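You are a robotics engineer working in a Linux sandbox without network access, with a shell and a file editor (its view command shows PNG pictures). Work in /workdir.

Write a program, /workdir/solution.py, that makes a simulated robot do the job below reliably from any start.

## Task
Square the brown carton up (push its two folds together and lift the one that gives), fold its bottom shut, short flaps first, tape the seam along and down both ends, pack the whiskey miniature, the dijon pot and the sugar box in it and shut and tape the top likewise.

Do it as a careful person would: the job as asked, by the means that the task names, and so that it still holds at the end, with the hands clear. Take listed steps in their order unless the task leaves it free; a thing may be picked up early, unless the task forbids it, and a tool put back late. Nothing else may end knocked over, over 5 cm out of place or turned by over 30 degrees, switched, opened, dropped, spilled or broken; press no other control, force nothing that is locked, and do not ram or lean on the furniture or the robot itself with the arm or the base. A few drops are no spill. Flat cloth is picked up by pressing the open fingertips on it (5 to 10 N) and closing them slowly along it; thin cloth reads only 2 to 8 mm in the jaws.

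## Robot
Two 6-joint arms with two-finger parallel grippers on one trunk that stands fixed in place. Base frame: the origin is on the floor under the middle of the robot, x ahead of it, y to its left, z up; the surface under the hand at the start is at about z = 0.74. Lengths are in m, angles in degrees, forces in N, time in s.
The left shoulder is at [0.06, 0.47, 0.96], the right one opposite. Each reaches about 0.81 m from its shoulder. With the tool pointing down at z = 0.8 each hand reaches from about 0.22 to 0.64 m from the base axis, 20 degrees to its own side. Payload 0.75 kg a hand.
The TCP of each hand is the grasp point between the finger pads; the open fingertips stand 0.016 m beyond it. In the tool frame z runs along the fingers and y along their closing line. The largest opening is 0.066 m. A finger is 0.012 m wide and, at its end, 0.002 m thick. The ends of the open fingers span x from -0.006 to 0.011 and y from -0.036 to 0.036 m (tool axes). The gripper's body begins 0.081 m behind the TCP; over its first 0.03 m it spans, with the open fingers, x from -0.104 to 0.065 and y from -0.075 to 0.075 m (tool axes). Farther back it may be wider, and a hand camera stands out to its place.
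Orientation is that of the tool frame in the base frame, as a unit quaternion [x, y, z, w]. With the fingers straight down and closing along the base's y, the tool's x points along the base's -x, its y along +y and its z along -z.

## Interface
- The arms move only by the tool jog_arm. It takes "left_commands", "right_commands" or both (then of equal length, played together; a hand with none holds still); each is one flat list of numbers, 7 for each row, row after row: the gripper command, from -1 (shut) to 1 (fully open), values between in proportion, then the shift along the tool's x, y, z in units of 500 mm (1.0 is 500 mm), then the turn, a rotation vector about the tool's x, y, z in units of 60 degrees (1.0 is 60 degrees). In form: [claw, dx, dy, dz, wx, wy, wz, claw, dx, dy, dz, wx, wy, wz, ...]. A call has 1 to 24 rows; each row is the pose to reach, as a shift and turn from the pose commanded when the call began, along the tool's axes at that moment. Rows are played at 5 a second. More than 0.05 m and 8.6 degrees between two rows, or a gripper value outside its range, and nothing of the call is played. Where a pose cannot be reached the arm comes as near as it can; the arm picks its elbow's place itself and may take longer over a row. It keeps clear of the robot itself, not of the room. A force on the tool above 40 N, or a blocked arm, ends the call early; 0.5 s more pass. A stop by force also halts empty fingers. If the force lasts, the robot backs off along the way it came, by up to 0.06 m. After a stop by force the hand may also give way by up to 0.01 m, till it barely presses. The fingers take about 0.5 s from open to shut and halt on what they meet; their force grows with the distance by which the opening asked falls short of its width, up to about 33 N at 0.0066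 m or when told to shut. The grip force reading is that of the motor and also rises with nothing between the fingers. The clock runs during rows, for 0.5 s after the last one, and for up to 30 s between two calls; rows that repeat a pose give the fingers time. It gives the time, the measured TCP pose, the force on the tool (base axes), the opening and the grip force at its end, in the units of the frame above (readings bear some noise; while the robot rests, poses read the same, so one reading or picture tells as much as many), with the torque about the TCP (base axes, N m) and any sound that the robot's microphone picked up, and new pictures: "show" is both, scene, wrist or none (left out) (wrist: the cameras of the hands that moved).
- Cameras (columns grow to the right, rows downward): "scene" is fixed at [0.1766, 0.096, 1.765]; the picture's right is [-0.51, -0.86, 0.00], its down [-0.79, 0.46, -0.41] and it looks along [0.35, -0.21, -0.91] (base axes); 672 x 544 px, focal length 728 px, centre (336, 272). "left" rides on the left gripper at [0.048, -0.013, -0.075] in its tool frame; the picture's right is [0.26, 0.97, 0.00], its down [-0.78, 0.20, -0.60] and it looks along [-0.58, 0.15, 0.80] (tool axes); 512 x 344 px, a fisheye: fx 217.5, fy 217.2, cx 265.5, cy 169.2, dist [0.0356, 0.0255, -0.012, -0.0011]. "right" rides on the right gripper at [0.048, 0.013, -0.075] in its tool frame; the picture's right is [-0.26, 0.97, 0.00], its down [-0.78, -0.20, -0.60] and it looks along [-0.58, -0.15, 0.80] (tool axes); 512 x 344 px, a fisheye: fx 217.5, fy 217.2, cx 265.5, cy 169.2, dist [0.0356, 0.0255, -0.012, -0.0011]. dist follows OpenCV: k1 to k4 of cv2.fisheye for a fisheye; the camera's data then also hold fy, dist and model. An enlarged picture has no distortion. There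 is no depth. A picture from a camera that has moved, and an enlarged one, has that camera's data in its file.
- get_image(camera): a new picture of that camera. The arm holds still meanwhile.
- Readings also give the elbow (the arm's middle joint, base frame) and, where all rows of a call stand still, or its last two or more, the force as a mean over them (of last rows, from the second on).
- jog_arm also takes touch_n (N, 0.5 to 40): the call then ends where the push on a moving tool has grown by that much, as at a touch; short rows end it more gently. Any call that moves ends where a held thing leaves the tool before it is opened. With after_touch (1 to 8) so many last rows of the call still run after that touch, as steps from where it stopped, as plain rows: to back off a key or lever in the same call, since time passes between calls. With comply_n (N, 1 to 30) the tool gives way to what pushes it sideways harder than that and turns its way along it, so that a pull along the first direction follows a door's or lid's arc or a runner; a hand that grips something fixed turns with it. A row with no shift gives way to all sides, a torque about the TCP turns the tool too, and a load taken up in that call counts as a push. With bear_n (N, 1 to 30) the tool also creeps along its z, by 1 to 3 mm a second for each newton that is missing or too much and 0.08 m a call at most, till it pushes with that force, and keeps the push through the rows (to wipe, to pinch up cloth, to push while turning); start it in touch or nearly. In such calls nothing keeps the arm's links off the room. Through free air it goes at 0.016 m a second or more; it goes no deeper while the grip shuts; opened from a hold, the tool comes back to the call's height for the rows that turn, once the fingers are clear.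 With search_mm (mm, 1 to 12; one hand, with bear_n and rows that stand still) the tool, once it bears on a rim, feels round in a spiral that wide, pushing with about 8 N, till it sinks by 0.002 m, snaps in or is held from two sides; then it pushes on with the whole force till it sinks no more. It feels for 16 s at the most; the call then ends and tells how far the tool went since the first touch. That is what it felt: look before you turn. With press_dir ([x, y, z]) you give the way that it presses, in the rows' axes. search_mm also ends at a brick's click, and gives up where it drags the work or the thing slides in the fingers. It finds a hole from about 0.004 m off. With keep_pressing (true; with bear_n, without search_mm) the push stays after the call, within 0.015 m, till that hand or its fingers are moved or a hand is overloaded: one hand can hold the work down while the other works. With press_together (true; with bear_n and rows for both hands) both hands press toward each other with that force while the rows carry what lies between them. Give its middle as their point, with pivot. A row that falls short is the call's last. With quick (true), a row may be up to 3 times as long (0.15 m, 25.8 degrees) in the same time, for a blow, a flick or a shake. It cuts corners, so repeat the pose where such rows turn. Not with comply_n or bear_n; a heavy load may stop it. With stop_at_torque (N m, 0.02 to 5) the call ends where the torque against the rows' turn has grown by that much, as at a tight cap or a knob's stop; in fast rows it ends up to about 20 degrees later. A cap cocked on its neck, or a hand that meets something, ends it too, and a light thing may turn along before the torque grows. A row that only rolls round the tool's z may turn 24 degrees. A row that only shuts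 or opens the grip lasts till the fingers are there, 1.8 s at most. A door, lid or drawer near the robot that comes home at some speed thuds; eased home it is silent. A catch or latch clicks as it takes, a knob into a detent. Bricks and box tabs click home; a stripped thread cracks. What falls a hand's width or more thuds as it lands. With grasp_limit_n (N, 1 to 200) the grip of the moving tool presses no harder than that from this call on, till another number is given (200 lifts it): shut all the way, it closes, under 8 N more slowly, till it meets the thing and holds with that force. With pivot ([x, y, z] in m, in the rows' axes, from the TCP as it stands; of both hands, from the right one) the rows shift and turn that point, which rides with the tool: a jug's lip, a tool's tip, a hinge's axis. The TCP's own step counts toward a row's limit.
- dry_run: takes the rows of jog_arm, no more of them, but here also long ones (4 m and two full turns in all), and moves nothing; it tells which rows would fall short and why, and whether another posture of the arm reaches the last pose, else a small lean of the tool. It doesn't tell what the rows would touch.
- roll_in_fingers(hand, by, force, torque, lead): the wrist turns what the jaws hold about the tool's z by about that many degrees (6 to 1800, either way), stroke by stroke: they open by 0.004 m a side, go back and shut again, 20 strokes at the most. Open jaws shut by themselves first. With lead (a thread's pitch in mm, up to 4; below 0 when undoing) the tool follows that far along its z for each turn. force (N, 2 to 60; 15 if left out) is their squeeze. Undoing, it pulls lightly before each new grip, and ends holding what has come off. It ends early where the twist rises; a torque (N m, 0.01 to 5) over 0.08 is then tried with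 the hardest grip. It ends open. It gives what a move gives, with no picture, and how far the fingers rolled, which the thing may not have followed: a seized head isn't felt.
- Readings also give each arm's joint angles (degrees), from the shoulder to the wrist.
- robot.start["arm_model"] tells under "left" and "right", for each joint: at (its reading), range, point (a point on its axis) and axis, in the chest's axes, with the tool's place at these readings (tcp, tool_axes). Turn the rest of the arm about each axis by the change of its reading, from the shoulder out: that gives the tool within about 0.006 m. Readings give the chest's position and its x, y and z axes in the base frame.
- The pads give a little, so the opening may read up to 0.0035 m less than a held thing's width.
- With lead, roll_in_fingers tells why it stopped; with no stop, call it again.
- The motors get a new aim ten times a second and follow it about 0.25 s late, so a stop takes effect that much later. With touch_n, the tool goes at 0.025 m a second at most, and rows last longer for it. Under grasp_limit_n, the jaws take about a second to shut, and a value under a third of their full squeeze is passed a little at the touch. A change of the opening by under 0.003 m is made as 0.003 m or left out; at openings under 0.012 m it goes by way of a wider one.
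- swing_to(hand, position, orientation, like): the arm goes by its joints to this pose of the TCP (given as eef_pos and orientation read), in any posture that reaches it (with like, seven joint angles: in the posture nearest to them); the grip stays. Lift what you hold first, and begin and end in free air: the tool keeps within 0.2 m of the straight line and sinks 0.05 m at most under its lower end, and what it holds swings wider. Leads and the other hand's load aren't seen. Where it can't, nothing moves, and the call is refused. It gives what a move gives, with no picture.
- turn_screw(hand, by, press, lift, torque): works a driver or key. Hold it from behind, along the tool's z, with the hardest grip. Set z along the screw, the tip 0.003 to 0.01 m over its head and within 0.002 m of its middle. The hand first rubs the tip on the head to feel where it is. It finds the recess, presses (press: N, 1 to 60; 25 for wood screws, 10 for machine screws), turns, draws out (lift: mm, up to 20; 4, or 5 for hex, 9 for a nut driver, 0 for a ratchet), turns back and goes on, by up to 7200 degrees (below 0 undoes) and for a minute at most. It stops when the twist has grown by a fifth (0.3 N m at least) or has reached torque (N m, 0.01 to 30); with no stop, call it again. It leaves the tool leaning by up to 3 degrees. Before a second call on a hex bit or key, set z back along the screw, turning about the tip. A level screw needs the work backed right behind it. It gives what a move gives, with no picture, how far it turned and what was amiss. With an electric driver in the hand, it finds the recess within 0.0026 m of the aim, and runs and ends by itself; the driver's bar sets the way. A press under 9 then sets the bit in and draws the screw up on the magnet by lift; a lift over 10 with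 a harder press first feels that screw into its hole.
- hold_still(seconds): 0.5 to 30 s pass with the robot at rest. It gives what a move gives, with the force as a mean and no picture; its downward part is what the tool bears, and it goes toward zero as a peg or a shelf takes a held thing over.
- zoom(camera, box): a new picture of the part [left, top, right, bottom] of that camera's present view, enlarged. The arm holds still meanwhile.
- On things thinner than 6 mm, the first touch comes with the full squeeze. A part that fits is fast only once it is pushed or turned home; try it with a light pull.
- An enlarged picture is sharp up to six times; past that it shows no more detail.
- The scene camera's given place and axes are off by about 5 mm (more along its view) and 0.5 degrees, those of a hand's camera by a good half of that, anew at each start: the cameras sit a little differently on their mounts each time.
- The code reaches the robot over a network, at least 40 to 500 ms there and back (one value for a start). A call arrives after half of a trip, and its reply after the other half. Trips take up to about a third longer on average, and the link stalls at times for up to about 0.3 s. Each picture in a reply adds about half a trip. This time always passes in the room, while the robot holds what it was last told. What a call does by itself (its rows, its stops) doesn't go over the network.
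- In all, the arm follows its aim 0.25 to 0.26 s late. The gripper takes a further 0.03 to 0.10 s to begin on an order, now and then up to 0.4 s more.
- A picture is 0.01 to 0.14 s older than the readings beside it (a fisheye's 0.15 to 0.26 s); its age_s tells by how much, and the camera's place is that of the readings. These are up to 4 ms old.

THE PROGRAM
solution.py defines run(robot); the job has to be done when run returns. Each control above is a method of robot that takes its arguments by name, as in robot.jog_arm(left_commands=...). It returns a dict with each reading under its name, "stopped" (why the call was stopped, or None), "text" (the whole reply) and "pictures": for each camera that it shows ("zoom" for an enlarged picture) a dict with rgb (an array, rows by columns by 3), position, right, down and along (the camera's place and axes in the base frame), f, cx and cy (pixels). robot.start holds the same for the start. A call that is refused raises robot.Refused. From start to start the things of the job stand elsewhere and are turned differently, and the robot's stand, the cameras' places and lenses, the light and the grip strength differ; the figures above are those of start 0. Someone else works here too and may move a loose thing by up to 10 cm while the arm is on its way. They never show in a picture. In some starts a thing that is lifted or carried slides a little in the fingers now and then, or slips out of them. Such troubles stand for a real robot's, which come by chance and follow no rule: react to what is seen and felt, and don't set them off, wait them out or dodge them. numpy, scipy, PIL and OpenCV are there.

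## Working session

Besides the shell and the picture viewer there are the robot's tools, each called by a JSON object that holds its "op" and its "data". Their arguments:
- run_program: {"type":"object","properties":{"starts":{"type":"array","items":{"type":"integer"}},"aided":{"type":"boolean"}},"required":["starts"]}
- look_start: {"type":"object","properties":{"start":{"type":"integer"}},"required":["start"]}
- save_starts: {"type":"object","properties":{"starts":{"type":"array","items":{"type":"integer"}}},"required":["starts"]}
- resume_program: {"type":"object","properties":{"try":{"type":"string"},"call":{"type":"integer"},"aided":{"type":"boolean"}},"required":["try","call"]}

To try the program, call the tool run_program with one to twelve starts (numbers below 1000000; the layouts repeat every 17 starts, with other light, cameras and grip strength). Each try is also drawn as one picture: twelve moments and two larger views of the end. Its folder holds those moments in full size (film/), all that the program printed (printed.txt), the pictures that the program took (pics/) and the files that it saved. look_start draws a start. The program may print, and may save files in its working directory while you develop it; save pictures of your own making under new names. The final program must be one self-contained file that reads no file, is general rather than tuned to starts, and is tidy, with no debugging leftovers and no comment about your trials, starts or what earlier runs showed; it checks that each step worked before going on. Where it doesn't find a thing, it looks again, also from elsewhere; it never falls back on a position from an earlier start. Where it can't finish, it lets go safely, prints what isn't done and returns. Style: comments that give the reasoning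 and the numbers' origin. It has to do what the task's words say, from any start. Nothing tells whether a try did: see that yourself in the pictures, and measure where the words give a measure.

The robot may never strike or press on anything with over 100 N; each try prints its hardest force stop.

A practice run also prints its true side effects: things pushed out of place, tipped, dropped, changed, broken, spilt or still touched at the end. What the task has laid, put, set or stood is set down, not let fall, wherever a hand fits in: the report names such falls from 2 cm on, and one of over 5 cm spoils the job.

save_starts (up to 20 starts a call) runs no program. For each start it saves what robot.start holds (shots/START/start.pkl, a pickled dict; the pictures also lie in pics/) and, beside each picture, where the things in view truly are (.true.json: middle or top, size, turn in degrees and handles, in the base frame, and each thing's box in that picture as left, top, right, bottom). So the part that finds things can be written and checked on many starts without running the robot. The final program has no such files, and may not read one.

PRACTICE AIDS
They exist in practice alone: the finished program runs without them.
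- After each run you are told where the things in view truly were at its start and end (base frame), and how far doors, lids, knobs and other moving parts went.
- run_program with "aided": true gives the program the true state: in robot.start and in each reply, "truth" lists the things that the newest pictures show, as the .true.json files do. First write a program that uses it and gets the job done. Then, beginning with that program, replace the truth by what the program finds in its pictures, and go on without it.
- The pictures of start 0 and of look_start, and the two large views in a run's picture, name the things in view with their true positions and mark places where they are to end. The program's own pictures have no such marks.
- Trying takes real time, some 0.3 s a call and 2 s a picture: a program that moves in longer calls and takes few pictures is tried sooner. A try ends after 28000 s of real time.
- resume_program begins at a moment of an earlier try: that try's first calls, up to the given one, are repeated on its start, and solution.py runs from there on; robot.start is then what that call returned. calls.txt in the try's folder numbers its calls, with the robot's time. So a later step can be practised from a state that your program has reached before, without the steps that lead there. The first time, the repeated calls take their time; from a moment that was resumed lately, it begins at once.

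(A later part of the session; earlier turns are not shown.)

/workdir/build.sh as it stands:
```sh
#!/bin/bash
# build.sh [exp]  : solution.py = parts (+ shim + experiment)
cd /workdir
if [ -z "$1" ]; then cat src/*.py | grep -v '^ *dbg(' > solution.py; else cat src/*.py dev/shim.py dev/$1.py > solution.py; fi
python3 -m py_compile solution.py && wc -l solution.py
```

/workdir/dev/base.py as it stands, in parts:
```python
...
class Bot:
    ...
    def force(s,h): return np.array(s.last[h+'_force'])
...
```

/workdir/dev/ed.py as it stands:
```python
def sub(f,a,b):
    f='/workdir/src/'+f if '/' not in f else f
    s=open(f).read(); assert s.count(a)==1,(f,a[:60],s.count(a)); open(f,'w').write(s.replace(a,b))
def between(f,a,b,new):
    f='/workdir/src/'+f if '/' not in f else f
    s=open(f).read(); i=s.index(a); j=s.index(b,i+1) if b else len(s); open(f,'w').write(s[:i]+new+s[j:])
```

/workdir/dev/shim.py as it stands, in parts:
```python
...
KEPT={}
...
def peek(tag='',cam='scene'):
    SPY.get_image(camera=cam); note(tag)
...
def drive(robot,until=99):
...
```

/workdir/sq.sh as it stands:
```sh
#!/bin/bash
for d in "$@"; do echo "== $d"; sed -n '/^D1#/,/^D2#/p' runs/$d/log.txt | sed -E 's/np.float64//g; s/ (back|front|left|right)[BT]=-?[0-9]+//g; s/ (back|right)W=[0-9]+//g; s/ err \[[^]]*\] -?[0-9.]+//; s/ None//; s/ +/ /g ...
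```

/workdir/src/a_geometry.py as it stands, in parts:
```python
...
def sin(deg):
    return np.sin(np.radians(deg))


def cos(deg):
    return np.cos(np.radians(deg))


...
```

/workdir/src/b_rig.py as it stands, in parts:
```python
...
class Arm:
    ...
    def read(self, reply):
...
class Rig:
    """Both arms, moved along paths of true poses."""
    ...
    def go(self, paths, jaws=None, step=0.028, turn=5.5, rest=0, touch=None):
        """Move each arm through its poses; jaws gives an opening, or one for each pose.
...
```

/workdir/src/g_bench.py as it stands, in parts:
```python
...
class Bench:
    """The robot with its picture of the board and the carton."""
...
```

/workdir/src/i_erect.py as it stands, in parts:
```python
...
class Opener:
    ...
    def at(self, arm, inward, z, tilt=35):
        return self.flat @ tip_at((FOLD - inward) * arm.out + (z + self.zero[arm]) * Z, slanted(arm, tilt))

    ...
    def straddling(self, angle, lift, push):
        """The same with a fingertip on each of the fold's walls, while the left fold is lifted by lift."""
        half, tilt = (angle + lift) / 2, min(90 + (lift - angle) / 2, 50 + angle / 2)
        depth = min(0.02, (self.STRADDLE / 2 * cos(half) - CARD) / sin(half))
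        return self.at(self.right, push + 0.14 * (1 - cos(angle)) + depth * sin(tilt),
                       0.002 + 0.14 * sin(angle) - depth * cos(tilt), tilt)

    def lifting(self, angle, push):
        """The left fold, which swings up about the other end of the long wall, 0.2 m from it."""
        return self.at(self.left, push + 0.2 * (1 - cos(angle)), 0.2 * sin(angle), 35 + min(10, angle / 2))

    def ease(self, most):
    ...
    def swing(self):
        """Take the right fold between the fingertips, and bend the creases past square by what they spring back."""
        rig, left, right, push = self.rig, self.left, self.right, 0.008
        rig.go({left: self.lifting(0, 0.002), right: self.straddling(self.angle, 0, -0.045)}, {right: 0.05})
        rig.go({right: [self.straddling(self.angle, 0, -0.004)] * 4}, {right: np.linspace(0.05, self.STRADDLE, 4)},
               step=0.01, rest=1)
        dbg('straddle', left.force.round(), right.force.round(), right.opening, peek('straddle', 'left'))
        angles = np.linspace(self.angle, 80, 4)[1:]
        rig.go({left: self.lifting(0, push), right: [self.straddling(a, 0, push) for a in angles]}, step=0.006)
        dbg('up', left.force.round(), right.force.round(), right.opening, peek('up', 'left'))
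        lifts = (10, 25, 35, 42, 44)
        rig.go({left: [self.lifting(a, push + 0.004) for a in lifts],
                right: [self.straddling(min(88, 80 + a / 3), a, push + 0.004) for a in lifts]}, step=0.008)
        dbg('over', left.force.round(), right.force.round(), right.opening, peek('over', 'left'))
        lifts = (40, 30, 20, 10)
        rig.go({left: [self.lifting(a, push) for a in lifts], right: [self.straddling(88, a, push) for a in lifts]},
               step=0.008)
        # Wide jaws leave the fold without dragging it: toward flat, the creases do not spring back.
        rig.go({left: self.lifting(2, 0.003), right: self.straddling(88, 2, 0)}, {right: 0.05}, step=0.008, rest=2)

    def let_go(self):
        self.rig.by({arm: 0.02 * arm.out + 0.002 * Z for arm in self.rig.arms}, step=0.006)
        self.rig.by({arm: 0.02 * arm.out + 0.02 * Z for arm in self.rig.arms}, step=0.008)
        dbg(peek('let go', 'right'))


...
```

{"op": "run_program", "data": {"starts": [118,119,120,121,122,123,124,125], "aided": true}}

```text
start 118: the program ran to its end; ended at 1483 s after 858 calls; force stops 0; side effects: none; picture: runs/135_start118/film.png
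truly, at the start (base frame, m): brown carton middle [0.322, -0.195, 0.754], turned -90.0 degrees; whiskey miniature middle [0.315, 0.219, 0.759], turned 180.0 degrees; brown carton inside top [0.277, -0.195, 0.825], turned -90.0 degrees; dijon pot middle [0.239, -0.009, 0.785], turned 82.0 degrees; sugar box middle [0.479, -0.018, 0.791], turned -65.0 degrees; brown carton left wall middle [0.322, -0.165, 0.76], turned to 2.0 degrees (shut 90.0, open 0.0); brown carton left top flap middle [0.405, -0.165, 0.76], turned to 0.0 degrees (shut 90.0, open 0.0); brown carton left bottom flap middle [0.24, -0.165, 0.76], turned to 0.0 degrees (shut 90.0, open 0.0); brown carton front top flap middle [0.408, -0.195, 0.754], turned to 0.0 degrees (shut 90.0, open 0.0); brown carton back wall middle [0.322, -0.335, 0.763], turned to 178.0 degrees (shut 90.0, open 0.0); grey packing board middle [0.347, -0.265, 0.746], turned -90.0 degrees; brown carton back bottom flap middle [0.236, -0.335, 0.763], turned to 0.0 degrees (shut 90.0, open 0.0); brown carton front bottom flap middle [0.236, -0.195, 0.754], turned to 0.0 degrees (shut 90.0, open 0.0); brown carton back top flap middle [0.408, -0.335, 0.763], turned to 0.0 degrees (shut 90.0, open 0.0); carton leaflet middle [0.676, -0.221, 0.873], turned -97.0 degrees
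truly, at the end (base frame, m): brown carton middle [0.375, -0.127, 0.804], turned -178.0 degrees; red tape gun middle [0.364, -0.576, 0.781], turned 0.0 degrees
truly, parts that move: brown carton left wall turns from 90 (shut) to 0 (open) degrees: 2 at the start, 2 to 135 on the way, 87.3 at the end; brown carton left top flap turns from 90 (shut) to 0 (open) degrees: 0 at the start, 0 to 163.5 on the way, 90.5 at the end; brown carton left bottom flap turns from 90 (shut) to 0 (open) degrees: 0 at the start, 0 to 162.8 on the way, 89.8 at the end; brown carton front top flap turns from 90 (shut) to 0 (open) degrees: 0 at the start, -109.2 to 90.4 on the way, 90.2 at the end; brown carton back wall turns from 90 (shut) to 0 (open) degrees: 178 at the start, 45 to 178 on the way, 92.7 at the end; brown carton back bottom flap turns from 90 (shut) to 0 (open) degrees: 0 at the start, 0 to 90.4 on the way, 90 at the end; brown carton front bottom flap turns from 90 (shut) to 0 (open) degrees: 0 at the start, -0.7 to 90.4 on the way, 90 at the end; brown carton back top flap turns from 90 (shut) to 0 (open) degrees: 0 at the start, -108.4 to 90.4 on the way, 90.2 at the end
D0#71 D1#178 D2#263 D3#285 D4#307 D5#333 D6#353 D7#440 D8#466 D9#508 [stop] 621 D10#670 D11#753 D12#843 D13#851 D14#858

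start 119: the program ran to its end; ended at 1545 s after 823 calls; force stops 0; side effects: none; picture: runs/135_start119/film.png
truly, at the start (base frame, m): whiskey miniature middle [0.468, 0.252, 0.759], turned 3.0 degrees; brown carton inside top [0.43, -0.153, 0.825], turned -89.0 degrees; dijon pot middle [0.45, 0.055, 0.785], turned -140.0 degrees; sugar box middle [0.632, 0.076, 0.791], turned 143.0 degrees; brown carton back bottom flap middle [0.392, -0.294, 0.763], turned to 0.0 degrees (shut 90.0, open 0.0); brown carton front bottom flap middle [0.389, -0.154, 0.754], turned to 0.0 degrees (shut 90.0, open 0.0); brown carton left bottom flap middle [0.392, -0.124, 0.76], turned to 0.0 degrees (shut 90.0, open 0.0); brown carton back wall middle [0.478, -0.292, 0.763], turned to 178.0 degrees (shut 90.0, open 0.0); brown carton left wall middle [0.474, -0.122, 0.76], turned to 2.0 degrees (shut 90.0, open 0.0); grey packing board middle [0.502, -0.222, 0.746], turned -89.0 degrees; brown carton back top flap middle [0.564, -0.291, 0.763], turned to 0.0 degrees (shut 90.0, open 0.0); brown carton front top flap middle [0.561, -0.151, 0.754], turned to 0.0 degrees (shut 90.0, open 0.0); brown carton left top flap middle [0.557, -0.121, 0.76], turned to 0.0 degrees (shut 90.0, open 0.0)
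truly, at the end (base frame, m): brown carton middle [0.428, -0.146, 0.804], turned 175.0 degrees
truly, parts that move: brown carton back bottom flap turns from 90 (shut) to 0 (open) degrees: 0 at the start, 0 to 90.4 on the way, 90 at the end; brown carton front bottom flap turns from 90 (shut) to 0 (open) degrees: 0 at the start, -0.3 to 90.4 on the way, 90 at the end; brown carton left bottom flap turns from 90 (shut) to 0 (open) degrees: 0 at the start, 0 to 163.5 on the way, 89.7 at the end; brown carton back wall turns from 90 (shut) to 0 (open) degrees: 178 at the start, 45 to 178 on the way, 92.6 at the end; brown carton left wall turns from 90 (shut) to 0 (open) degrees: 2 at the start, 2 to 135 on the way, 87.4 at the end; brown carton back top flap turns from 90 (shut) to 0 (open) degrees: 0 at the start, -102.7 to 90.4 on the way, 90.2 at the end; brown carton front top flap turns from 90 (shut) to 0 (open) degrees: 0 at the start, -109.8 to 90.4 on the way, 90.2 at the end; brown carton left top flap turns from 90 (shut) to 0 (open) degrees: 0 at the start, -0.5 to 167.2 on the way, 92 at the end
D0#66 D1#163 D2#258 D3#284 D4#306 D5#328 D6#349 D7#437 D8#462 D9#499 D10#640 D11#727 D12#811 D13#818 D14#823

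start 120: the program ran to its end; ended at 1421 s after 860 calls; force stops 0; side effects: none; picture: runs/135_start120/film.png
truly, at the start (base frame, m): brown carton middle [0.427, -0.073, 0.754], turned -79.0 degrees; whiskey miniature middle [0.373, 0.244, 0.792], turned -170.0 degrees; brown carton inside top [0.383, -0.081, 0.825], turned -79.0 degrees; dijon pot middle [0.385, 0.088, 0.785], turned -176.0 degrees; sugar box middle [0.597, 0.137, 0.791], turned -101.0 degrees; brown carton front bottom flap middle [0.342, -0.089, 0.754], turned to 0.0 degrees (shut 90.0, open 0.0); brown carton left bottom flap middle [0.34, -0.059, 0.76], turned to 0.0 degrees (shut 90.0, open 0.0); brown carton back bottom flap middle [0.369, -0.226, 0.763], turned to 0.0 degrees (shut 90.0, open 0.0); brown carton left wall middle [0.421, -0.043, 0.76], turned to 2.0 degrees (shut 90.0, open 0.0); brown carton back wall middle [0.454, -0.21, 0.763], turned to 178.0 degrees (shut 90.0, open 0.0); grey packing board middle [0.447, -0.165, 0.746], turned -90.0 degrees; brown carton left top flap middle [0.502, -0.027, 0.76], turned to 0.0 degrees (shut 90.0, open 0.0); brown carton front top flap middle [0.512, -0.056, 0.754], turned to 0.0 degrees (shut 90.0, open 0.0); brown carton back top flap middle [0.538, -0.194, 0.763], turned to 0.0 degrees (shut 90.0, open 0.0); red tape gun middle [0.446, -0.48, 0.781], turned 0.0 degrees
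truly, at the end (base frame, m): brown carton middle [0.405, -0.139, 0.804], turned 178.0 degrees
truly, parts that move: brown carton front bottom flap turns from 90 (shut) to 0 (open) degrees: 0 at the start, -0.4 to 90.4 on the way, 90 at the end; brown carton left bottom flap turns from 90 (shut) to 0 (open) degrees: 0 at the start, 0 to 163.6 on the way, 89.7 at the end; brown carton back bottom flap turns from 90 (shut) to 0 (open) degrees: 0 at the start, 0 to 90.4 on the way, 90 at the end; brown carton left wall turns from 90 (shut) to 0 (open) degrees: 2 at the start, 2 to 135 on the way, 87.4 at the end; brown carton back wall turns from 90 (shut) to 0 (open) degrees: 178 at the start, 45 to 178 on the way, 92.6 at the end; brown carton left top flap turns from 90 (shut) to 0 (open) degrees: 0 at the start, -0.3 to 165.1 on the way, 91 at the end; brown carton front top flap turns from 90 (shut) to 0 (open) degrees: 0 at the start, -109.1 to 90.4 on the way, 90.2 at the end; brown carton back top flap turns from 90 (shut) to 0 (open) degrees: 0 at the start, -107.8 to 90.4 on the way, 90.2 at the end
D0#70 D1#190 D2#286 D3#309 D4#334 D5#353 D6#372 D7#467 D8#490 D9#527 D10#668 D11#751 D12#845 D13#855 D14#860

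start 121: the program ran to its end; ended at 1599 s after 912 calls; force stops 0; side effects: none; picture: runs/135_start121/film.png
truly, at the start (base frame, m): brown carton middle [0.321, -0.087, 0.754], turned -90.0 degrees; whiskey miniature middle [0.225, 0.2, 0.792], turned -15.0 degrees; brown carton inside top [0.277, -0.087, 0.825], turned -90.0 degrees; dijon pot middle [0.394, 0.209, 0.785], turned -51.0 degrees; sugar box middle [0.505, 0.086, 0.791], turned -151.0 degrees; brown carton left wall middle [0.321, -0.057, 0.76], turned to 2.0 degrees (shut 90.0, open 0.0); brown carton left top flap middle [0.404, -0.056, 0.76], turned to 0.0 degrees (shut 90.0, open 0.0); grey packing board middle [0.347, -0.157, 0.746], turned -90.0 degrees; brown carton front top flap middle [0.408, -0.087, 0.754], turned to 0.0 degrees (shut 90.0, open 0.0); brown carton back wall middle [0.322, -0.227, 0.763], turned to 178.0 degrees (shut 90.0, open 0.0); brown carton left bottom flap middle [0.239, -0.057, 0.76], turned to 0.0 degrees (shut 90.0, open 0.0); brown carton front bottom flap middle [0.235, -0.087, 0.754], turned to 0.0 degrees (shut 90.0, open 0.0); brown carton back top flap middle [0.408, -0.226, 0.763], turned to 0.0 degrees (shut 90.0, open 0.0); brown carton back bottom flap middle [0.236, -0.227, 0.763], turned to 0.0 degrees (shut 90.0, open 0.0); carton leaflet middle [0.671, -0.151, 0.873], turned -88.0 degrees; red tape gun middle [0.347, -0.472, 0.781], turned 0.0 degrees
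truly, at the end (base frame, m): brown carton middle [0.371, -0.124, 0.804], turned -175.0 degrees; red tape gun middle [0.366, -0.468, 0.781], turned 0.0 degrees
truly, parts that move: brown carton left wall turns from 90 (shut) to 0 (open) degrees: 2 at the start, 2 to 135 on the way, 87.3 at the end; brown carton left top flap turns from 90 (shut) to 0 (open) degrees: 0 at the start, -0.5 to 162 on the way, 89.9 at the end; brown carton front top flap turns from 90 (shut) to 0 (open) degrees: 0 at the start, -111.4 to 90.4 on the way, 90.2 at the end; brown carton back wall turns from 90 (shut) to 0 (open) degrees: 178 at the start, 45 to 178 on the way, 92.7 at the end; brown carton left bottom flap turns from 90 (shut) to 0 (open) degrees: 0 at the start, 0 to 156.3 on the way, 89.7 at the end; brown carton front bottom flap turns from 90 (shut) to 0 (open) degrees: 0 at the start, -0.1 to 90.4 on the way, 90 at the end; brown carton back top flap turns from 90 (shut) to 0 (open) degrees: 0 at the start, -110.3 to 90.4 on the way, 90.2 at the end; brown carton back bottom flap turns from 90 (shut) to 0 (open) degrees: 0 at the start, 0 to 90.4 on the way, 90 at the end
D0#71 D1#171 D2#264 D3#286 D4#306 D5#330 D6#352 D7#436 D8#461 D9#502 [stop] 550 [stop] 686 D10#728 D11#810 D12#897 D13#905 D14#912

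start 122: the program ran to its end; ended at 1484 s after 847 calls; force stops 0; side effects: none; picture: runs/135_start122/film.png
truly, at the start (base frame, m): brown carton middle [0.431, -0.094, 0.754], turned -90.0 degrees; whiskey miniature middle [0.369, 0.152, 0.792], turned 74.0 degrees; brown carton inside top [0.386, -0.095, 0.825], turned -90.0 degrees; dijon pot middle [0.506, 0.079, 0.785], turned -57.0 degrees; sugar box middle [0.588, 0.176, 0.791], turned -79.0 degrees; brown carton back bottom flap middle [0.345, -0.235, 0.763], turned to 0.0 degrees (shut 90.0, open 0.0); brown carton front bottom flap middle [0.344, -0.095, 0.754], turned to 0.0 degrees (shut 90.0, open 0.0); brown carton left bottom flap middle [0.348, -0.065, 0.76], turned to 0.0 degrees (shut 90.0, open 0.0); brown carton back wall middle [0.431, -0.234, 0.763], turned to 178.0 degrees (shut 90.0, open 0.0); brown carton left wall middle [0.431, -0.064, 0.76], turned to 2.0 degrees (shut 90.0, open 0.0); grey packing board middle [0.456, -0.164, 0.746], turned -90.0 degrees; brown carton back top flap middle [0.518, -0.234, 0.763], turned to 0.0 degrees (shut 90.0, open 0.0); brown carton front top flap middle [0.517, -0.094, 0.754], turned to 0.0 degrees (shut 90.0, open 0.0); brown carton left top flap middle [0.513, -0.064, 0.76], turned to 0.0 degrees (shut 90.0, open 0.0); red tape gun middle [0.456, -0.479, 0.781], turned 0.0 degrees
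truly, at the end (base frame, m): brown carton middle [0.408, -0.136, 0.804], turned 177.0 degrees
truly, parts that move: brown carton back bottom flap turns from 90 (shut) to 0 (open) degrees: 0 at the start, 0 to 90.4 on the way, 90 at the end; brown carton front bottom flap turns from 90 (shut) to 0 (open) degrees: 0 at the start, -0.4 to 90.4 on the way, 90 at the end; brown carton left bottom flap turns from 90 (shut) to 0 (open) degrees: 0 at the start, 0 to 161.2 on the way, 89.7 at the end; brown carton back wall turns from 90 (shut) to 0 (open) degrees: 178 at the start, 45 to 178 on the way, 92.7 at the end; brown carton left wall turns from 90 (shut) to 0 (open) degrees: 2 at the start, 2 to 135 on the way, 87.3 at the end; brown carton back top flap turns from 90 (shut) to 0 (open) degrees: 0 at the start, -106.6 to 90.4 on the way, 90.2 at the end; brown carton front top flap turns from 90 (shut) to 0 (open) degrees: 0 at the start, -110.2 to 90.4 on the way, 90.2 at the end; brown carton left top flap turns from 90 (shut) to 0 (open) degrees: 0 at the start, 0 to 163.4 on the way, 91.2 at the end
D0#71 D1#171 D2#265 D3#289 D4#311 D5#338 D6#360 D7#450 D8#475 D9#511 D10#652 D11#743 D12#832 D13#840 D14#847

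start 123: the program ran to its end; ended at 1516 s after 880 calls; force stops 0; side effects: none; picture: runs/135_start123/film.png
truly, at the start (base frame, m): brown carton middle [0.43, -0.07, 0.754], turned -88.0 degrees; whiskey miniature middle [0.306, 0.244, 0.792], turned 132.0 degrees; brown carton inside top [0.385, -0.072, 0.825], turned -88.0 degrees; dijon pot middle [0.391, 0.164, 0.785], turned -27.0 degrees; sugar box middle [0.478, 0.257, 0.791], turned -148.0 degrees; brown carton back bottom flap middle [0.348, -0.213, 0.763], turned to 0.0 degrees (shut 90.0, open 0.0); brown carton front bottom flap middle [0.343, -0.073, 0.754], turned to 0.0 degrees (shut 90.0, open 0.0); brown carton left bottom flap middle [0.346, -0.043, 0.76], turned to 0.0 degrees (shut 90.0, open 0.0); grey packing board middle [0.397, -0.115, 0.746], turned -90.0 degrees; brown carton back wall middle [0.435, -0.21, 0.763], turned to 178.0 degrees (shut 90.0, open 0.0); brown carton left wall middle [0.429, -0.04, 0.76], turned to 2.0 degrees (shut 90.0, open 0.0); brown carton left top flap middle [0.511, -0.037, 0.76], turned to 0.0 degrees (shut 90.0, open 0.0); brown carton back top flap middle [0.521, -0.207, 0.763], turned to 0.0 degrees (shut 90.0, open 0.0); brown carton front top flap middle [0.516, -0.067, 0.754], turned to 0.0 degrees (shut 90.0, open 0.0); red tape gun middle [0.396, -0.43, 0.781], turned 0.0 degrees; carton leaflet middle [0.726, -0.091, 0.873], turned -96.0 degrees
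truly, at the end (base frame, m): brown carton middle [0.403, -0.14, 0.804], turned 177.0 degrees
truly, parts that move: brown carton back bottom flap turns from 90 (shut) to 0 (open) degrees: 0 at the start, 0 to 90.5 on the way, 90 at the end; brown carton front bottom flap turns from 90 (shut) to 0 (open) degrees: 0 at the start, -0.1 to 90.5 on the way, 90 at the end; brown carton left bottom flap turns from 90 (shut) to 0 (open) degrees: 0 at the start, 0 to 162.9 on the way, 91.6 at the end; brown carton back wall turns from 90 (shut) to 0 (open) degrees: 178 at the start, 45 to 178 on the way, 92.6 at the end; brown carton left wall turns from 90 (shut) to 0 (open) degrees: 2 at the start, 2 to 135 on the way, 87.4 at the end; brown carton left top flap turns from 90 (shut) to 0 (open) degrees: 0 at the start, -0.6 to 165.5 on the way, 93.3 at the end; brown carton back top flap turns from 90 (shut) to 0 (open) degrees: 0 at the start, -107.3 to 90.4 on the way, 90.2 at the end; brown carton front top flap turns from 90 (shut) to 0 (open) degrees: 0 at the start, -111.4 to 90.4 on the way, 90.2 at the end
D0#74 D1#170 D2#260 D3#285 D4#312 D5#337 D6#356 D7#442 D8#467 D9#507 D10#692 D11#782 D12#868 D13#875 D14#880

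start 124: the program ran to its end; ended at 1467 s after 849 calls; force stops 0; side effects: none; picture: runs/135_start124/film.png
truly, at the start (base frame, m): whiskey miniature middle [0.428, 0.197, 0.792], turned 85.0 degrees; brown carton inside top [0.428, -0.029, 0.825], turned -90.0 degrees; dijon pot middle [0.527, 0.25, 0.785], turned -83.0 degrees; sugar box middle [0.621, 0.118, 0.791], turned 100.0 degrees; brown carton back bottom flap middle [0.385, -0.169, 0.763], turned to 0.0 degrees (shut 90.0, open 0.0); brown carton front bottom flap middle [0.386, -0.029, 0.754], turned to 0.0 degrees (shut 90.0, open 0.0); brown carton left bottom flap middle [0.39, 0.001, 0.76], turned to 0.0 degrees (shut 90.0, open 0.0); brown carton back wall middle [0.472, -0.169, 0.763], turned to 178.0 degrees (shut 90.0, open 0.0); brown carton left wall middle [0.472, 0.001, 0.76], turned to 2.0 degrees (shut 90.0, open 0.0); grey packing board middle [0.497, -0.1, 0.746], turned -90.0 degrees; brown carton back top flap middle [0.558, -0.17, 0.763], turned to 0.0 degrees (shut 90.0, open 0.0); brown carton left top flap middle [0.555, 0.0, 0.76], turned to 0.0 degrees (shut 90.0, open 0.0); brown carton front top flap middle [0.559, -0.03, 0.754], turned to 0.0 degrees (shut 90.0, open 0.0); red tape gun middle [0.494, -0.414, 0.781], turned 0.0 degrees
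truly, at the end (base frame, m): brown carton middle [0.414, -0.14, 0.804], turned 175.0 degrees
truly, parts that move: brown carton back bottom flap turns from 90 (shut) to 0 (open) degrees: 0 at the start, 0 to 90.4 on the way, 90 at the end; brown carton front bottom flap turns from 90 (shut) to 0 (open) degrees: 0 at the start, 0 to 90.4 on the way, 90 at the end; brown carton left bottom flap turns from 90 (shut) to 0 (open) degrees: 0 at the start, 0 to 158.9 on the way, 89.7 at the end; brown carton back wall turns from 90 (shut) to 0 (open) degrees: 178 at the start, 45 to 178 on the way, 92.7 at the end; brown carton left wall turns from 90 (shut) to 0 (open) degrees: 2 at the start, 2 to 135 on the way, 87.3 at the end; brown carton back top flap turns from 90 (shut) to 0 (open) degrees: 0 at the start, -109.2 to 90.4 on the way, 90.2 at the end; brown carton left top flap turns from 90 (shut) to 0 (open) degrees: 0 at the start, -0.1 to 169.3 on the way, 93.1 at the end; brown carton front top flap turns from 90 (shut) to 0 (open) degrees: 0 at the start, -109.1 to 90.4 on the way, 90.2 at the end
D0#76 D1#179 D2#273 D3#295 D4#317 D5#336 D6#357 D7#451 D8#477 D9#518 D10#662 D11#752 D12#836 D13#844 D14#849

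start 125: the program ran to its end; ended at 1703 s after 958 calls; force stops 0; side effects: none; picture: runs/135_start125/film.png
truly, at the start (base frame, m): brown carton middle [0.403, -0.232, 0.754], turned -91.0 degrees; whiskey miniature middle [0.273, -0.007, 0.792], turned -127.0 degrees; brown carton inside top [0.358, -0.231, 0.825], turned -91.0 degrees; dijon pot middle [0.397, 0.154, 0.785], turned 68.0 degrees; sugar box middle [0.425, -0.04, 0.791], turned 97.0 degrees; brown carton back bottom flap middle [0.314, -0.37, 0.763], turned to 0.0 degrees (shut 90.0, open 0.0); brown carton back wall middle [0.4, -0.372, 0.763], turned to 178.0 degrees (shut 90.0, open 0.0); brown carton front bottom flap middle [0.316, -0.23, 0.754], turned to 0.0 degrees (shut 90.0, open 0.0); brown carton left bottom flap middle [0.321, -0.2, 0.76], turned to 0.0 degrees (shut 90.0, open 0.0); grey packing board middle [0.352, -0.238, 0.746], turned -91.0 degrees; brown carton left wall middle [0.403, -0.202, 0.76], turned to 2.0 degrees (shut 90.0, open 0.0); brown carton back top flap middle [0.487, -0.373, 0.763], turned to 0.0 degrees (shut 90.0, open 0.0); brown carton front top flap middle [0.489, -0.233, 0.754], turned to 0.0 degrees (shut 90.0, open 0.0); brown carton left top flap middle [0.486, -0.203, 0.76], turned to 0.0 degrees (shut 90.0, open 0.0); red tape gun middle [0.346, -0.553, 0.781], turned -1.0 degrees; carton leaflet middle [0.657, -0.265, 0.873], turned -90.0 degrees
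truly, at the end (base frame, m): brown carton middle [0.37, -0.131, 0.804], turned -177.0 degrees; red tape gun middle [0.363, -0.547, 0.781], turned -2.0 degrees
truly, parts that move: brown carton back bottom flap turns from 90 (shut) to 0 (open) degrees: 0 at the start, 0 to 90.4 on the way, 90 at the end; brown carton back wall turns from 90 (shut) to 0 (open) degrees: 178 at the start, 45 to 178 on the way, 92.6 at the end; brown carton front bottom flap turns from 90 (shut) to 0 (open) degrees: 0 at the start, -0.1 to 90.4 on the way, 90 at the end; brown carton left bottom flap turns from 90 (shut) to 0 (open) degrees: 0 at the start, 0 to 158.1 on the way, 89.7 at the end; brown carton left wall turns from 90 (shut) to 0 (open) degrees: 2 at the start, 2 to 135 on the way, 87.4 at the end; brown carton back top flap turns from 90 (shut) to 0 (open) degrees: 0 at the start, -112.8 to 90.4 on the way, 90.2 at the end; brown carton front top flap turns from 90 (shut) to 0 (open) degrees: 0 at the start, -114 to 90.5 on the way, 90.2 at the end; brown carton left top flap turns from 90 (shut) to 0 (open) degrees: 0 at the start, -0.2 to 165.2 on the way, 92.7 at the end
D0#73 [stop] 114 D1#211 D2#340 D3#364 D4#385 D5#412 D6#433 D7#521 D8#548 D9#610 D10#759 D11#853 D12#943 D13#951 D14#958
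```

```bash
cd /workdir; f(){ sed -E 's/np.float64//g; s/ (back|front|left|right)[BW]=-?[0-9]+//g; s/ err \[[^]]*\] -?[0-9.]+//; s/ +/ /g' | grep -vE "heard.*rip|^ t |^    |File|^<run|TROUBLE" | cut -c1-150; }; for s in 118 121 125; do echo == $s; grep -B1 -A3 "\[stop\]" runs/135_start$s/log.txt | f; done; ./sq.sh 135_start125 | head -12; for s in 118 119 120 121 122 123 124 125; do ./sq.sh 135_start$s | grep -E "^ (let go|up \[|over \[)" | sed -E 's/let go.*leftW/W/; s/ 0\.0[0-9]+ # [0-9]+//' | tr '\n' ' '; echo; done; sed -n '/^D8#/,/^D9#/p' runs/135_start125/log.txt | f; grep -h askew runs/135_*/log.txt | awk '{print $2}' | sort | uniq -c
```

```text
== 118
 confirm dijon 0.88 # 613
 [stop] 621 stopped in row 5 (left hand): the held thing left the tool; the commanded pose is now the measured one
 inspect l0.77 s0.83 skew -2 [0, -45, -54, -54] # 629 true [0.369 0.022 0.805] yaw 3.4 backT=-54 frontT=-55 leftT=0 rightT=-47
 confirm dijon 0.87 # 647
 confirm dijon 0.91 # 663
== 121
 confirm sugar 0.99 # 544
 [stop] 550 stopped in row 13 (left hand): the held thing left the tool; the commanded pose is now the measured one
 heard 550 thud
 inspect l0.69 s0.86 skew -2 [0, -45, -57, -54] # 556 true [0.374 0.016 0.804] yaw 3.1 backT=-56 frontT=-56 leftT=-0 rightT=-45
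 confirm sugar 0.96 # 581
--
 confirm dijon 0.89 # 680
 [stop] 686 stopped in row 5 (left hand): the held thing left the tool; the commanded pose is now the measured one
 inspect l0.69 s0.85 skew -3 [0, -45, -57, -57] # 691 true [0.374 0.016 0.804] yaw 3.1 backT=-56 frontT=-56 leftT=-0 rightT=-45
 confirm dijon 0.91 # 704
 confirm dijon 0.88 # 721
== 125
 confirm dijon 0.88 # 106
 [stop] 114 stopped in row 5 (left hand): the held thing left the tool; the commanded pose is now the measured one
 confirm dijon 0.9 # 123
 confirm whisk 0.62 # 156
 confirm sugar 0.98 # 188
== 135_start125
 inspect l0.72 r0.77 s0.84 skew 0 [0, 0, 0, 0] # 241 leftW=2
 set [(-4.3), (0.9)] [(1.1), (9.3)] # 262
 touch [(1.1), (9.2)] 14 -5 # 263
 lift 29 -11.1 [-3. 16. 9.] [ -3. -11. -3.] # 268
 up # 270 true [ 0.38 -0.076 0.846] yaw 78.4 leftW=99
 up 11.0 [10. -9. -9.] [-6. -6. 1.] # 270
 back # 272 true [ 0.37 -0.12 0.804] yaw 77.9 leftW=43
 back [ 10. -10. -6.] [2. 2. 2.] # 272
 straddle # 276 true [ 0.374 -0.112 0.81 ] yaw 77.9 leftW=45
 straddle [ 5. -4. -6.] [-3. -4. 1.] 0.0199 # 276
 up # 278 true [ 0.382 -0.078 0.828] yaw 77.9 leftW=83
 up [-3. 14. 12.] [-5. -8. 9.]  over [-2. 13. -7.] [-1. -7. 10.]  W=82 
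 up [-1. 5. 9.] [ -6. -12. 1.]  over [-12. 22. -2.] [ 1. -10. 10.]  W=84 
 up [-5. 14. 11.] [ -6. -10. 0.]  over [-8. 17. -6.] [ 3. -10. 10.]  W=83 
 up [-6. 14. 11.] [ -2. -12. -0.]  over [-2. 16. -8.] [ -1. -12. 9.]  W=83 
 up [ 0. 11. 9.] [ -9. -15. 12.]  over [-5. 17. -8.] [ -0. -12. 10.]  W=85 
 up [3. 7. 8.] [-4. -9. -0.]  over [-3. 12. -8.] [ -0. -10. 8.]  W=82 
 up [-13. 16. 14.] [ -8. -14. 8.]  over [-2. 14. -7.] [-0. -9. 9.]  W=82 
 up [-7. 10. 6.] [-1. -3. 0.]  over [-2. 10. -5.] [-1. -5. 5.]  W=82  up [-8. 12. 8.] [1. 2. 6.]  over [-3. 10. -5.] [-1. -4. 5.]  W=87 
D8#548 t=963
 inspect l0.74 r0.76 s0.80 skew -2 [0, 0, 0, 0] # 569 true [ 0.372 -0.053 0.804] yaw 5.1 backT=1 frontT=-0 leftT=0 rightT=-0
 inspect l0.67 r0.78 s0.80 skew -2 [0, 0, -57, -60] # 585 true [ 0.372 -0.056 0.804] yaw 5.3 backT=-57 frontT=-58 leftT=0 rightT=-0
 inspect l0.69 r0.81 s0.81 skew -2 [0, -48, -57, -57] # 609 true [ 0.366 -0.052 0.804] yaw 3.1 backT=-57 frontT=-58 leftT=-0 rightT=-47
D9#610 t=1075
     16 0
```

```bash
cd /workdir && python3 - <<'E'
exec(open('dev/ed.py').read())
f='src/i_erect.py'
sub(f,"""    def lifting(self, angle, push):
        \"\"\"The left fold, which swings up about the other end of the long wall, 0.2 m from it.\"\"\"
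        return self.at(self.left, push + 0.2 * (1 - cos(angle)), 0.2 * sin(angle), 35 + min(10, angle / 2))
""","""    def lifting(self, angle, push, tilt=35):
        \"\"\"The left fold, which swings up about the other end of the long wall, 0.2 m from it.\"\"\"
        return self.at(self.left, push + 0.2 * (1 - cos(angle)), 0.2 * sin(angle), min(45, tilt + angle / 2))
""")
between(f,"        lifts = (40, 30, 20, 10)","    def let_go(self):","""        # Toward flat the creases do not spring back. So the left hand leans clear of its wall, and the jaws open.
        lifts = (40, 30, 20, 10)
        rig.go({left: [self.lifting(a, push, 45) for a in lifts],
                right: [self.straddling(88, a, push) for a in lifts]}, step=0.008)
        rig.go({left: self.lifting(2, 0.003, 45), right: self.straddling(88, 2, 0)}, {right: 0.05}, step=0.008, rest=2)

""")
E
./build.sh exp
```

```text
2435 solution.py
```

{"op": "resume_program", "data": {"try": "135_start125", "call": 211, "aided": true}}

```text
start 125: the program ran to its end; ended at 761 s after 247 calls; force stops 0; side effects: none; picture: runs/136_start125/film.png
truly, at the start (base frame, m): brown carton middle [0.403, -0.232, 0.754], turned -91.0 degrees; whiskey miniature middle [0.273, -0.007, 0.792], turned -127.0 degrees; brown carton inside top [0.358, -0.231, 0.825], turned -91.0 degrees; dijon pot middle [0.397, 0.154, 0.785], turned 68.0 degrees; sugar box middle [0.425, -0.04, 0.791], turned 97.0 degrees; brown carton back bottom flap middle [0.314, -0.37, 0.763], turned to 0.0 degrees (shut 90.0, open 0.0); brown carton back wall middle [0.4, -0.372, 0.763], turned to 178.0 degrees (shut 90.0, open 0.0); brown carton front bottom flap middle [0.316, -0.23, 0.754], turned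 to 0.0 degrees (shut 90.0, open 0.0); brown carton left bottom flap middle [0.321, -0.2, 0.76], turned to 0.0 degrees (shut 90.0, open 0.0); grey packing board middle [0.352, -0.238, 0.746], turned -91.0 degrees; brown carton left wall middle [0.403, -0.202, 0.76], turned to 2.0 degrees (shut 90.0, open 0.0); brown carton back top flap middle [0.487, -0.373, 0.763], turned to 0.0 degrees (shut 90.0, open 0.0); brown carton front top flap middle [0.489, -0.233, 0.754], turned to 0.0 degrees (shut 90.0, open 0.0); brown carton left top flap middle [0.486, -0.203, 0.76], turned to 0.0 degrees (shut 90.0, open 0.0); red tape gun middle [0.346, -0.553, 0.781], turned -1.0 degrees; carton leaflet middle [0.657, -0.265, 0.873], turned -90.0 degrees
truly, at the end (base frame, m): brown carton middle [0.379, -0.089, 0.754], turned -102.0 degrees; whiskey miniature middle [0.438, 0.46, 0.78], turned -127.0 degrees; dijon pot middle [0.314, 0.461, 0.773], turned 66.0 degrees; sugar box middle [0.553, 0.463, 0.779], turned 99.0 degrees; brown carton back wall middle [0.375, -0.109, 0.896], turned to 98.1 degrees (shut 90.0, open 0.0); brown carton back top flap middle [0.459, -0.127, 0.896], turned to 0.0 degrees (shut 90.0, open 0.0); brown carton back bottom flap middle [0.29, -0.09, 0.896], turned to 0.0 degrees (shut 90.0, open 0.0); brown carton right wall middle [0.355, -0.199, 0.825], turned to 81.9 degrees (shut 90.0, open 0.0); brown carton left wall middle [0.398, 0.0, 0.825], turned to 81.9 degrees (shut 90.0, open 0.0); brown carton left bottom flap middle [0.318, 0.018, 0.825], turned to 0.0 degrees (shut 90.0, open 0.0); brown carton right top flap middle [0.436, -0.216, 0.825], turned to -0.0 degrees (shut 90.0, open 0.0); brown carton right bottom flap middle [0.275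, -0.181, 0.825], turned to -0.0 degrees (shut 90.0, open 0.0); brown carton left top flap middle [0.479, -0.017, 0.825], turned to 0.0 degrees (shut 90.0, open 0.0); grey packing board middle [0.352, -0.238, 0.746], turned -91.0 degrees; brown carton front bottom flap middle [0.294, -0.071, 0.754], turned to 0.1 degrees (shut 90.0, open 0.0); brown carton front top flap middle [0.463, -0.108, 0.754], turned to 0.2 degrees (shut 90.0, open 0.0)
truly, parts that move: brown carton back bottom flap turns from 90 (shut) to 0 (open) degrees: 0 at the start, 0 to 0 on the way, 0 at the end; brown carton back wall turns from 90 (shut) to 0 (open) degrees: 178 at the start, 45 to 178 on the way, 98.1 at the end; brown carton front bottom flap turns from 90 (shut) to 0 (open) degrees: 0 at the start, 0 to 0.1 on the way, 0.1 at the end; brown carton left bottom flap turns from 90 (shut) to 0 (open) degrees: 0 at the start, 0 to 0 on the way, 0 at the end; brown carton left wall turns from 90 (shut) to 0 (open) degrees: 2 at the start, 2 to 135 on the way, 81.9 at the end; brown carton back top flap turns from 90 (shut) to 0 (open) degrees: 0 at the start, 0 to 0 on the way, 0 at the end; brown carton front top flap turns from 90 (shut) to 0 (open) degrees: 0 at the start, 0 to 0.2 on the way, 0.2 at the end; brown carton left top flap turns from 90 (shut) to 0 (open) degrees: 0 at the start, 0 to 0 on the way, 0 at the end
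D2#458
```

```bash
cd /workdir && sed -E 's/np.float64//g; s/ (back|front|left|right)[BT]=-?[0-9]+//g; s/ (back|right)W=[0-9]+//g; s/ err \[[^]]*\] -?[0-9.]+//; s/ None//; s/ +/ /g' runs/136_start125/log.txt | grep -E "let go|over" | cut -c1-100; cp src/i_erect.py /tmp/i_erect.py; cat > dev/exp.py <<'E'
_go=Rig.go
def slow(self,paths,jaws=None,**k):
    fr=sys._getframe(1).f_code.co_name
    if fr=='swing' and KEPT.get('ret') or (fr=='by' and sys._getframe(2).f_code.co_name=='let_go'):
        P={a:list(np.reshape(p,(-1,4,4))) for a,p in paths.items()}
        for i in range(max(map(len,P.values()))):
            _go(self,{a:p[min(i,len(p)-1)] for a,p in P.items()},jaws,**k); peek(f'r {self.left.force.round()} {self.right.force.round()} {self.right.opening}','left')
        return
    r=_go(self,paths,jaws,**k)
    if fr=='swing' and len(np.reshape(paths.get(self.left,np.eye(4)),(-1,4,4)))==5: KEPT['ret']=1
    return r
Rig.go=slow
def stop(s,F): raise SystemExit
def run(robot):
    Bench.find_lying=stop
    try: drive(robot,3)
    except SystemExit: pass
E
./build.sh exp
```

```text
 over # 287 true [ 0.361 -0.142 0.758] yaw 77.3 leftW=2
 over [ 0. 1. -6.] [0. 1. 3.] 0.0199 # 287
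 let go # 292 true [ 0.361 -0.142 0.758] yaw 77.3 leftW=2
 over # 370 true [ 0.366 -0.133 0.758] yaw 77.3 leftW=2
 over [-1. 1. -7.] [2. 2. 4.] 0.0203 # 370
 let go # 375 true [ 0.366 -0.133 0.758] yaw 77.3 leftW=2
 over # 439 true [ 0.378 -0.104 0.891] yaw 77.3 leftW=135
 over [-4. 12. -5.] [-0. -5. 8.] 0.0199 # 439
 let go # 444 true [ 0.376 -0.1 0.825] yaw 77.8 leftW=82
2450 solution.py
```

{"op": "resume_program", "data": {"try": "135_start125", "call": 211, "aided": true}}

```text
start 125: the program crashed; ended at 423 s after 66 calls; force stops 0; side effects: parcel board is still touched; parcel right is still touched; parcel back is still touched; parcel left is still touched; picture: runs/137_start125/film.png
truly, at the start (base frame, m): brown carton middle [0.403, -0.232, 0.754], turned -91.0 degrees; whiskey miniature middle [0.273, -0.007, 0.792], turned -127.0 degrees; brown carton inside top [0.358, -0.231, 0.825], turned -91.0 degrees; dijon pot middle [0.397, 0.154, 0.785], turned 68.0 degrees; sugar box middle [0.425, -0.04, 0.791], turned 97.0 degrees; brown carton back bottom flap middle [0.314, -0.37, 0.763], turned to 0.0 degrees (shut 90.0, open 0.0); brown carton back wall middle [0.4, -0.372, 0.763], turned to 178.0 degrees (shut 90.0, open 0.0); brown carton front bottom flap middle [0.316, -0.23, 0.754], turned to 0.0 degrees (shut 90.0, open 0.0); brown carton left bottom flap middle [0.321, -0.2, 0.76], turned to 0.0 degrees (shut 90.0, open 0.0); grey packing board middle [0.352, -0.238, 0.746], turned -91.0 degrees; brown carton left wall middle [0.403, -0.202, 0.76], turned to 2.0 degrees (shut 90.0, open 0.0); brown carton back top flap middle [0.487, -0.373, 0.763], turned to 0.0 degrees (shut 90.0, open 0.0); brown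 carton front top flap middle [0.489, -0.233, 0.754], turned to 0.0 degrees (shut 90.0, open 0.0); brown carton left top flap middle [0.486, -0.203, 0.76], turned to 0.0 degrees (shut 90.0, open 0.0); red tape gun middle [0.346, -0.553, 0.781], turned -1.0 degrees; carton leaflet middle [0.657, -0.265, 0.873], turned -90.0 degrees
truly, at the end (base frame, m): brown carton middle [0.383, -0.057, 0.754], turned -90.0 degrees; brown carton inside top [0.338, -0.057, 0.826], turned -90.0 degrees; dijon pot middle [0.314, 0.461, 0.773], turned 66.0 degrees; sugar box middle [0.553, 0.463, 0.779], turned 99.0 degrees; brown carton left wall middle [0.383, 0.03, 0.826], turned to 78.4 degrees (shut 90.0, open 0.0); brown carton right wall middle [0.382, -0.173, 0.824], turned to 78.4 degrees (shut 90.0, open 0.0); brown carton left bottom flap middle [0.301, 0.031, 0.826], turned to 0.0 degrees (shut 90.0, open 0.0); brown carton left top flap middle [0.466, 0.03, 0.826], turned to 0.0 degrees (shut 90.0, open 0.0); brown carton right bottom flap middle [0.299, -0.173, 0.824], turned to -0.0 degrees (shut 90.0, open 0.0); brown carton back wall middle [0.382, -0.086, 0.895], turned to 101.6 degrees (shut 90.0, open 0.0); brown carton right top flap middle [0.464, -0.174, 0.824], turned to -0.0 degrees (shut 90.0, open 0.0); brown carton back bottom flap middle [0.296, -0.085, 0.895], turned to 0.0 degrees (shut 90.0, open 0.0); brown carton front bottom flap middle [0.296, -0.056, 0.754], turned to 0.1 degrees (shut 90.0, open 0.0); brown carton front top flap middle [0.469, -0.058, 0.754], turned to 0.3 degrees (shut 90.0, open 0.0); brown carton back top flap middle [0.469, -0.086, 0.895], turned to 0.0 degrees (shut 90.0, open 0.0); grey packing board middle [0.352, -0.238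, 0.746], turned -91.0 degrees
truly, parts that move: brown carton back bottom flap turns from 90 (shut) to 0 (open) degrees: 0 at the start, 0 to 0 on the way, 0 at the end; brown carton back wall turns from 90 (shut) to 0 (open) degrees: 178 at the start, 79.1 to 178 on the way, 101.6 at the end; brown carton front bottom flap turns from 90 (shut) to 0 (open) degrees: 0 at the start, 0 to 0.1 on the way, 0.1 at the end; brown carton left bottom flap turns from 90 (shut) to 0 (open) degrees: 0 at the start, 0 to 0 on the way, 0 at the end; brown carton left wall turns from 90 (shut) to 0 (open) degrees: 2 at the start, 2 to 100.9 on the way, 78.4 at the end; brown carton back top flap turns from 90 (shut) to 0 (open) degrees: 0 at the start, 0 to 0 on the way, 0 at the end; brown carton front top flap turns from 90 (shut) to 0 (open) degrees: 0 at the start, 0 to 0.3 on the way, 0.3 at the end; brown carton left top flap turns from 90 (shut) to 0 (open) degrees: 0 at the start, 0 to 0 on the way, 0 at the end
Traceback (most recent call last):
  File "solution.py", line 2449, in run
    try: drive(robot,3)
         ~~~~~^^^^^^^^^
  File "solution.py", line 2389, in drive
    if not JOB.attempt(name,step): peek(); return False
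           ~~~~~~~~~~~^^^^^^^^^^^
  File "solution.py", line 2270, in attempt
    step()
    ~~~~^^
  File "solution.py", line 2250, in <lambda>
    ('squaring the carton up', lambda: square_up(bench)),
                                       ~~~~~~~~~^^^^^^^
  File "solution.py", line 1475, in square_up
    opener.swing()
    ~~~~~~~~~~~~^^
  File "solution.py", line 1598, in swing
    rig.go({left: self.lifting(0, push), right: [self.straddling(a, 0, push) for a in angles]}, step=0.006)
    ~~~~~~^^^^^^^^^^^^^^^^^^^^^^^^^^^^^^^^^^^^^^^^^^^^^^^^^^^^^^^^^^^^^^^^^^^^^^^^^^^^^^^^^^^^^^^^^^^^^^^^^
  File "solution.py", line 2442, in slow
    r=_go(self,paths,jaws,**k)
  File "solution.py", line 416, in go
    return self.go({arm: [row.goal for row in made] for arm, made in ahead.items()},
           ~~~~~~~^^^^^^^^^^^^^^^^^^^^^^^^^^^^^^^^^^^^^^^^^^^^^^^^^^^^^^^^^^^^^^^^^^
TypeError: slow() takes from 2 to 3 positional arguments but 7 were given
```

```bash
cd /workdir && g(){ sed -E 's/np.float64//g; s/ (back|front|left|right)[BT]=-?[0-9]+//g; s/ (back|right)W=[0-9]+//g; s/ err \[[^]]*\] -?[0-9.]+//; s/ None//; s/ +/ /g' | grep -vE "drag|press|zero|^ #" | cut -c1-100; }; cat runs/136_start125/log.txt | g | head -17; echo ...; cat runs/136_start125/log.txt | g | sed -n 20,36p; echo; cat runs/137_start125/log.txt | g | tail -8
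```

```text
 inspect l0.75 r0.79 s0.84 skew 0 [0, 0, 0, 0] # 245 leftW=2
 set [(-4.5), (0.8)] [(1.0), (9.7)] # 269
 touch [(1.2), (10.2)] 12 -2 # 270
 lift 9 -15.1 [-8. 10. 6.] [-1. -2. -7.] # 271
 lift 14 -17.7 [-6. 8. 6.] [-1. -0. -6.] # 272
 lift 19 -20.3 [-6. 8. 5.] [-1. -0. -7.] # 273
 lift 24 -21.8 [-6. 7. 6.] [-1. -0. -8.] # 274
 lift 29 -25.2 [-5. 6. 5.] [-1. -1. -7.] # 275
 up # 277 true [ 0.361 -0.142 0.758] yaw 77.3 leftW=2
 up 11.0 [ 8. -10. -7.] [-7. -6. 1.] # 277
 back # 279 true [ 0.361 -0.142 0.758] yaw 77.3 leftW=2
 back [ 10. -10. -6.] [2. 1. 3.] # 279
 straddle # 283 true [ 0.361 -0.142 0.758] yaw 77.3 leftW=2
 straddle [ 6. -4. -5.] [-4. -2. 3.] 0.0199 # 283
 up # 285 true [ 0.361 -0.142 0.758] yaw 77.3 leftW=2
 up [-7. 6. 4.] [ 0. -2. -5.] 0.0199 # 285
 over # 287 true [ 0.361 -0.142 0.758] yaw 77.3 leftW=2
...
 inspect l0.73 r0.77 s0.86 skew 87 [0, 0, 0, 0] # 332 leftW=2
 set [(-3.1), (1.4)] [(1.0), (10.2)] # 352
 touch [(1.0), (10.2)] 8 -2 # 353
 lift 9 -12.1 [-4. 8. 6.] [-2. -2. -6.] # 354
 lift 14 -15.0 [-5. 8. 5.] [-2. -1. -7.] # 355
 lift 19 -17.4 [-4. 6. 6.] [ 1. -1. -5.] # 356
 lift 24 -19.6 [-4. 6. 6.] [-1. -0. -7.] # 357
 lift 29 -22.8 [-4. 6. 5.] [-2. -1. -6.] # 358
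 up # 360 true [ 0.366 -0.133 0.758] yaw 77.3 leftW=2
 up 11.0 [ 9. -9. -7.] [-5. -6. 3.] # 360
 back # 362 true [ 0.366 -0.133 0.758] yaw 77.3 leftW=2
 back [ 9. -9. -6.] [ 4. 2. -1.] # 362
 straddle # 366 true [ 0.366 -0.133 0.758] yaw 77.3 leftW=2
 straddle [ 6. -6. -6.] [-1. -2. 2.] 0.0203 # 366
 up # 368 true [ 0.366 -0.133 0.758] yaw 77.3 leftW=2
 up [-7. 7. 6.] [-0. -2. -6.] 0.0203 # 368
 over # 370 true [ 0.366 -0.133 0.758] yaw 77.3 leftW=2

 lift 24 -7.5 [-8. 21. 11.] [ -2. -14. -3.] # 267
 lift 29 -11.7 [-6. 19. 10.] [ -3. -15. -0.] # 268
 up # 270 true [ 0.378 -0.064 0.846] yaw -90.0 leftW=101
 up 11.0 [ 7. -7. -8.] [-7. -7. 2.] # 270
 back # 272 true [ 0.378 -0.101 0.808] yaw 89.4 leftW=49
 back [ 8. -7. -6.] [1. 1. 4.] # 272
 straddle # 276 true [ 0.379 -0.101 0.81 ] yaw 89.4 leftW=45
 straddle [ 6. -4. -6.] [-7. -4. 3.] 0.0213 # 276
```

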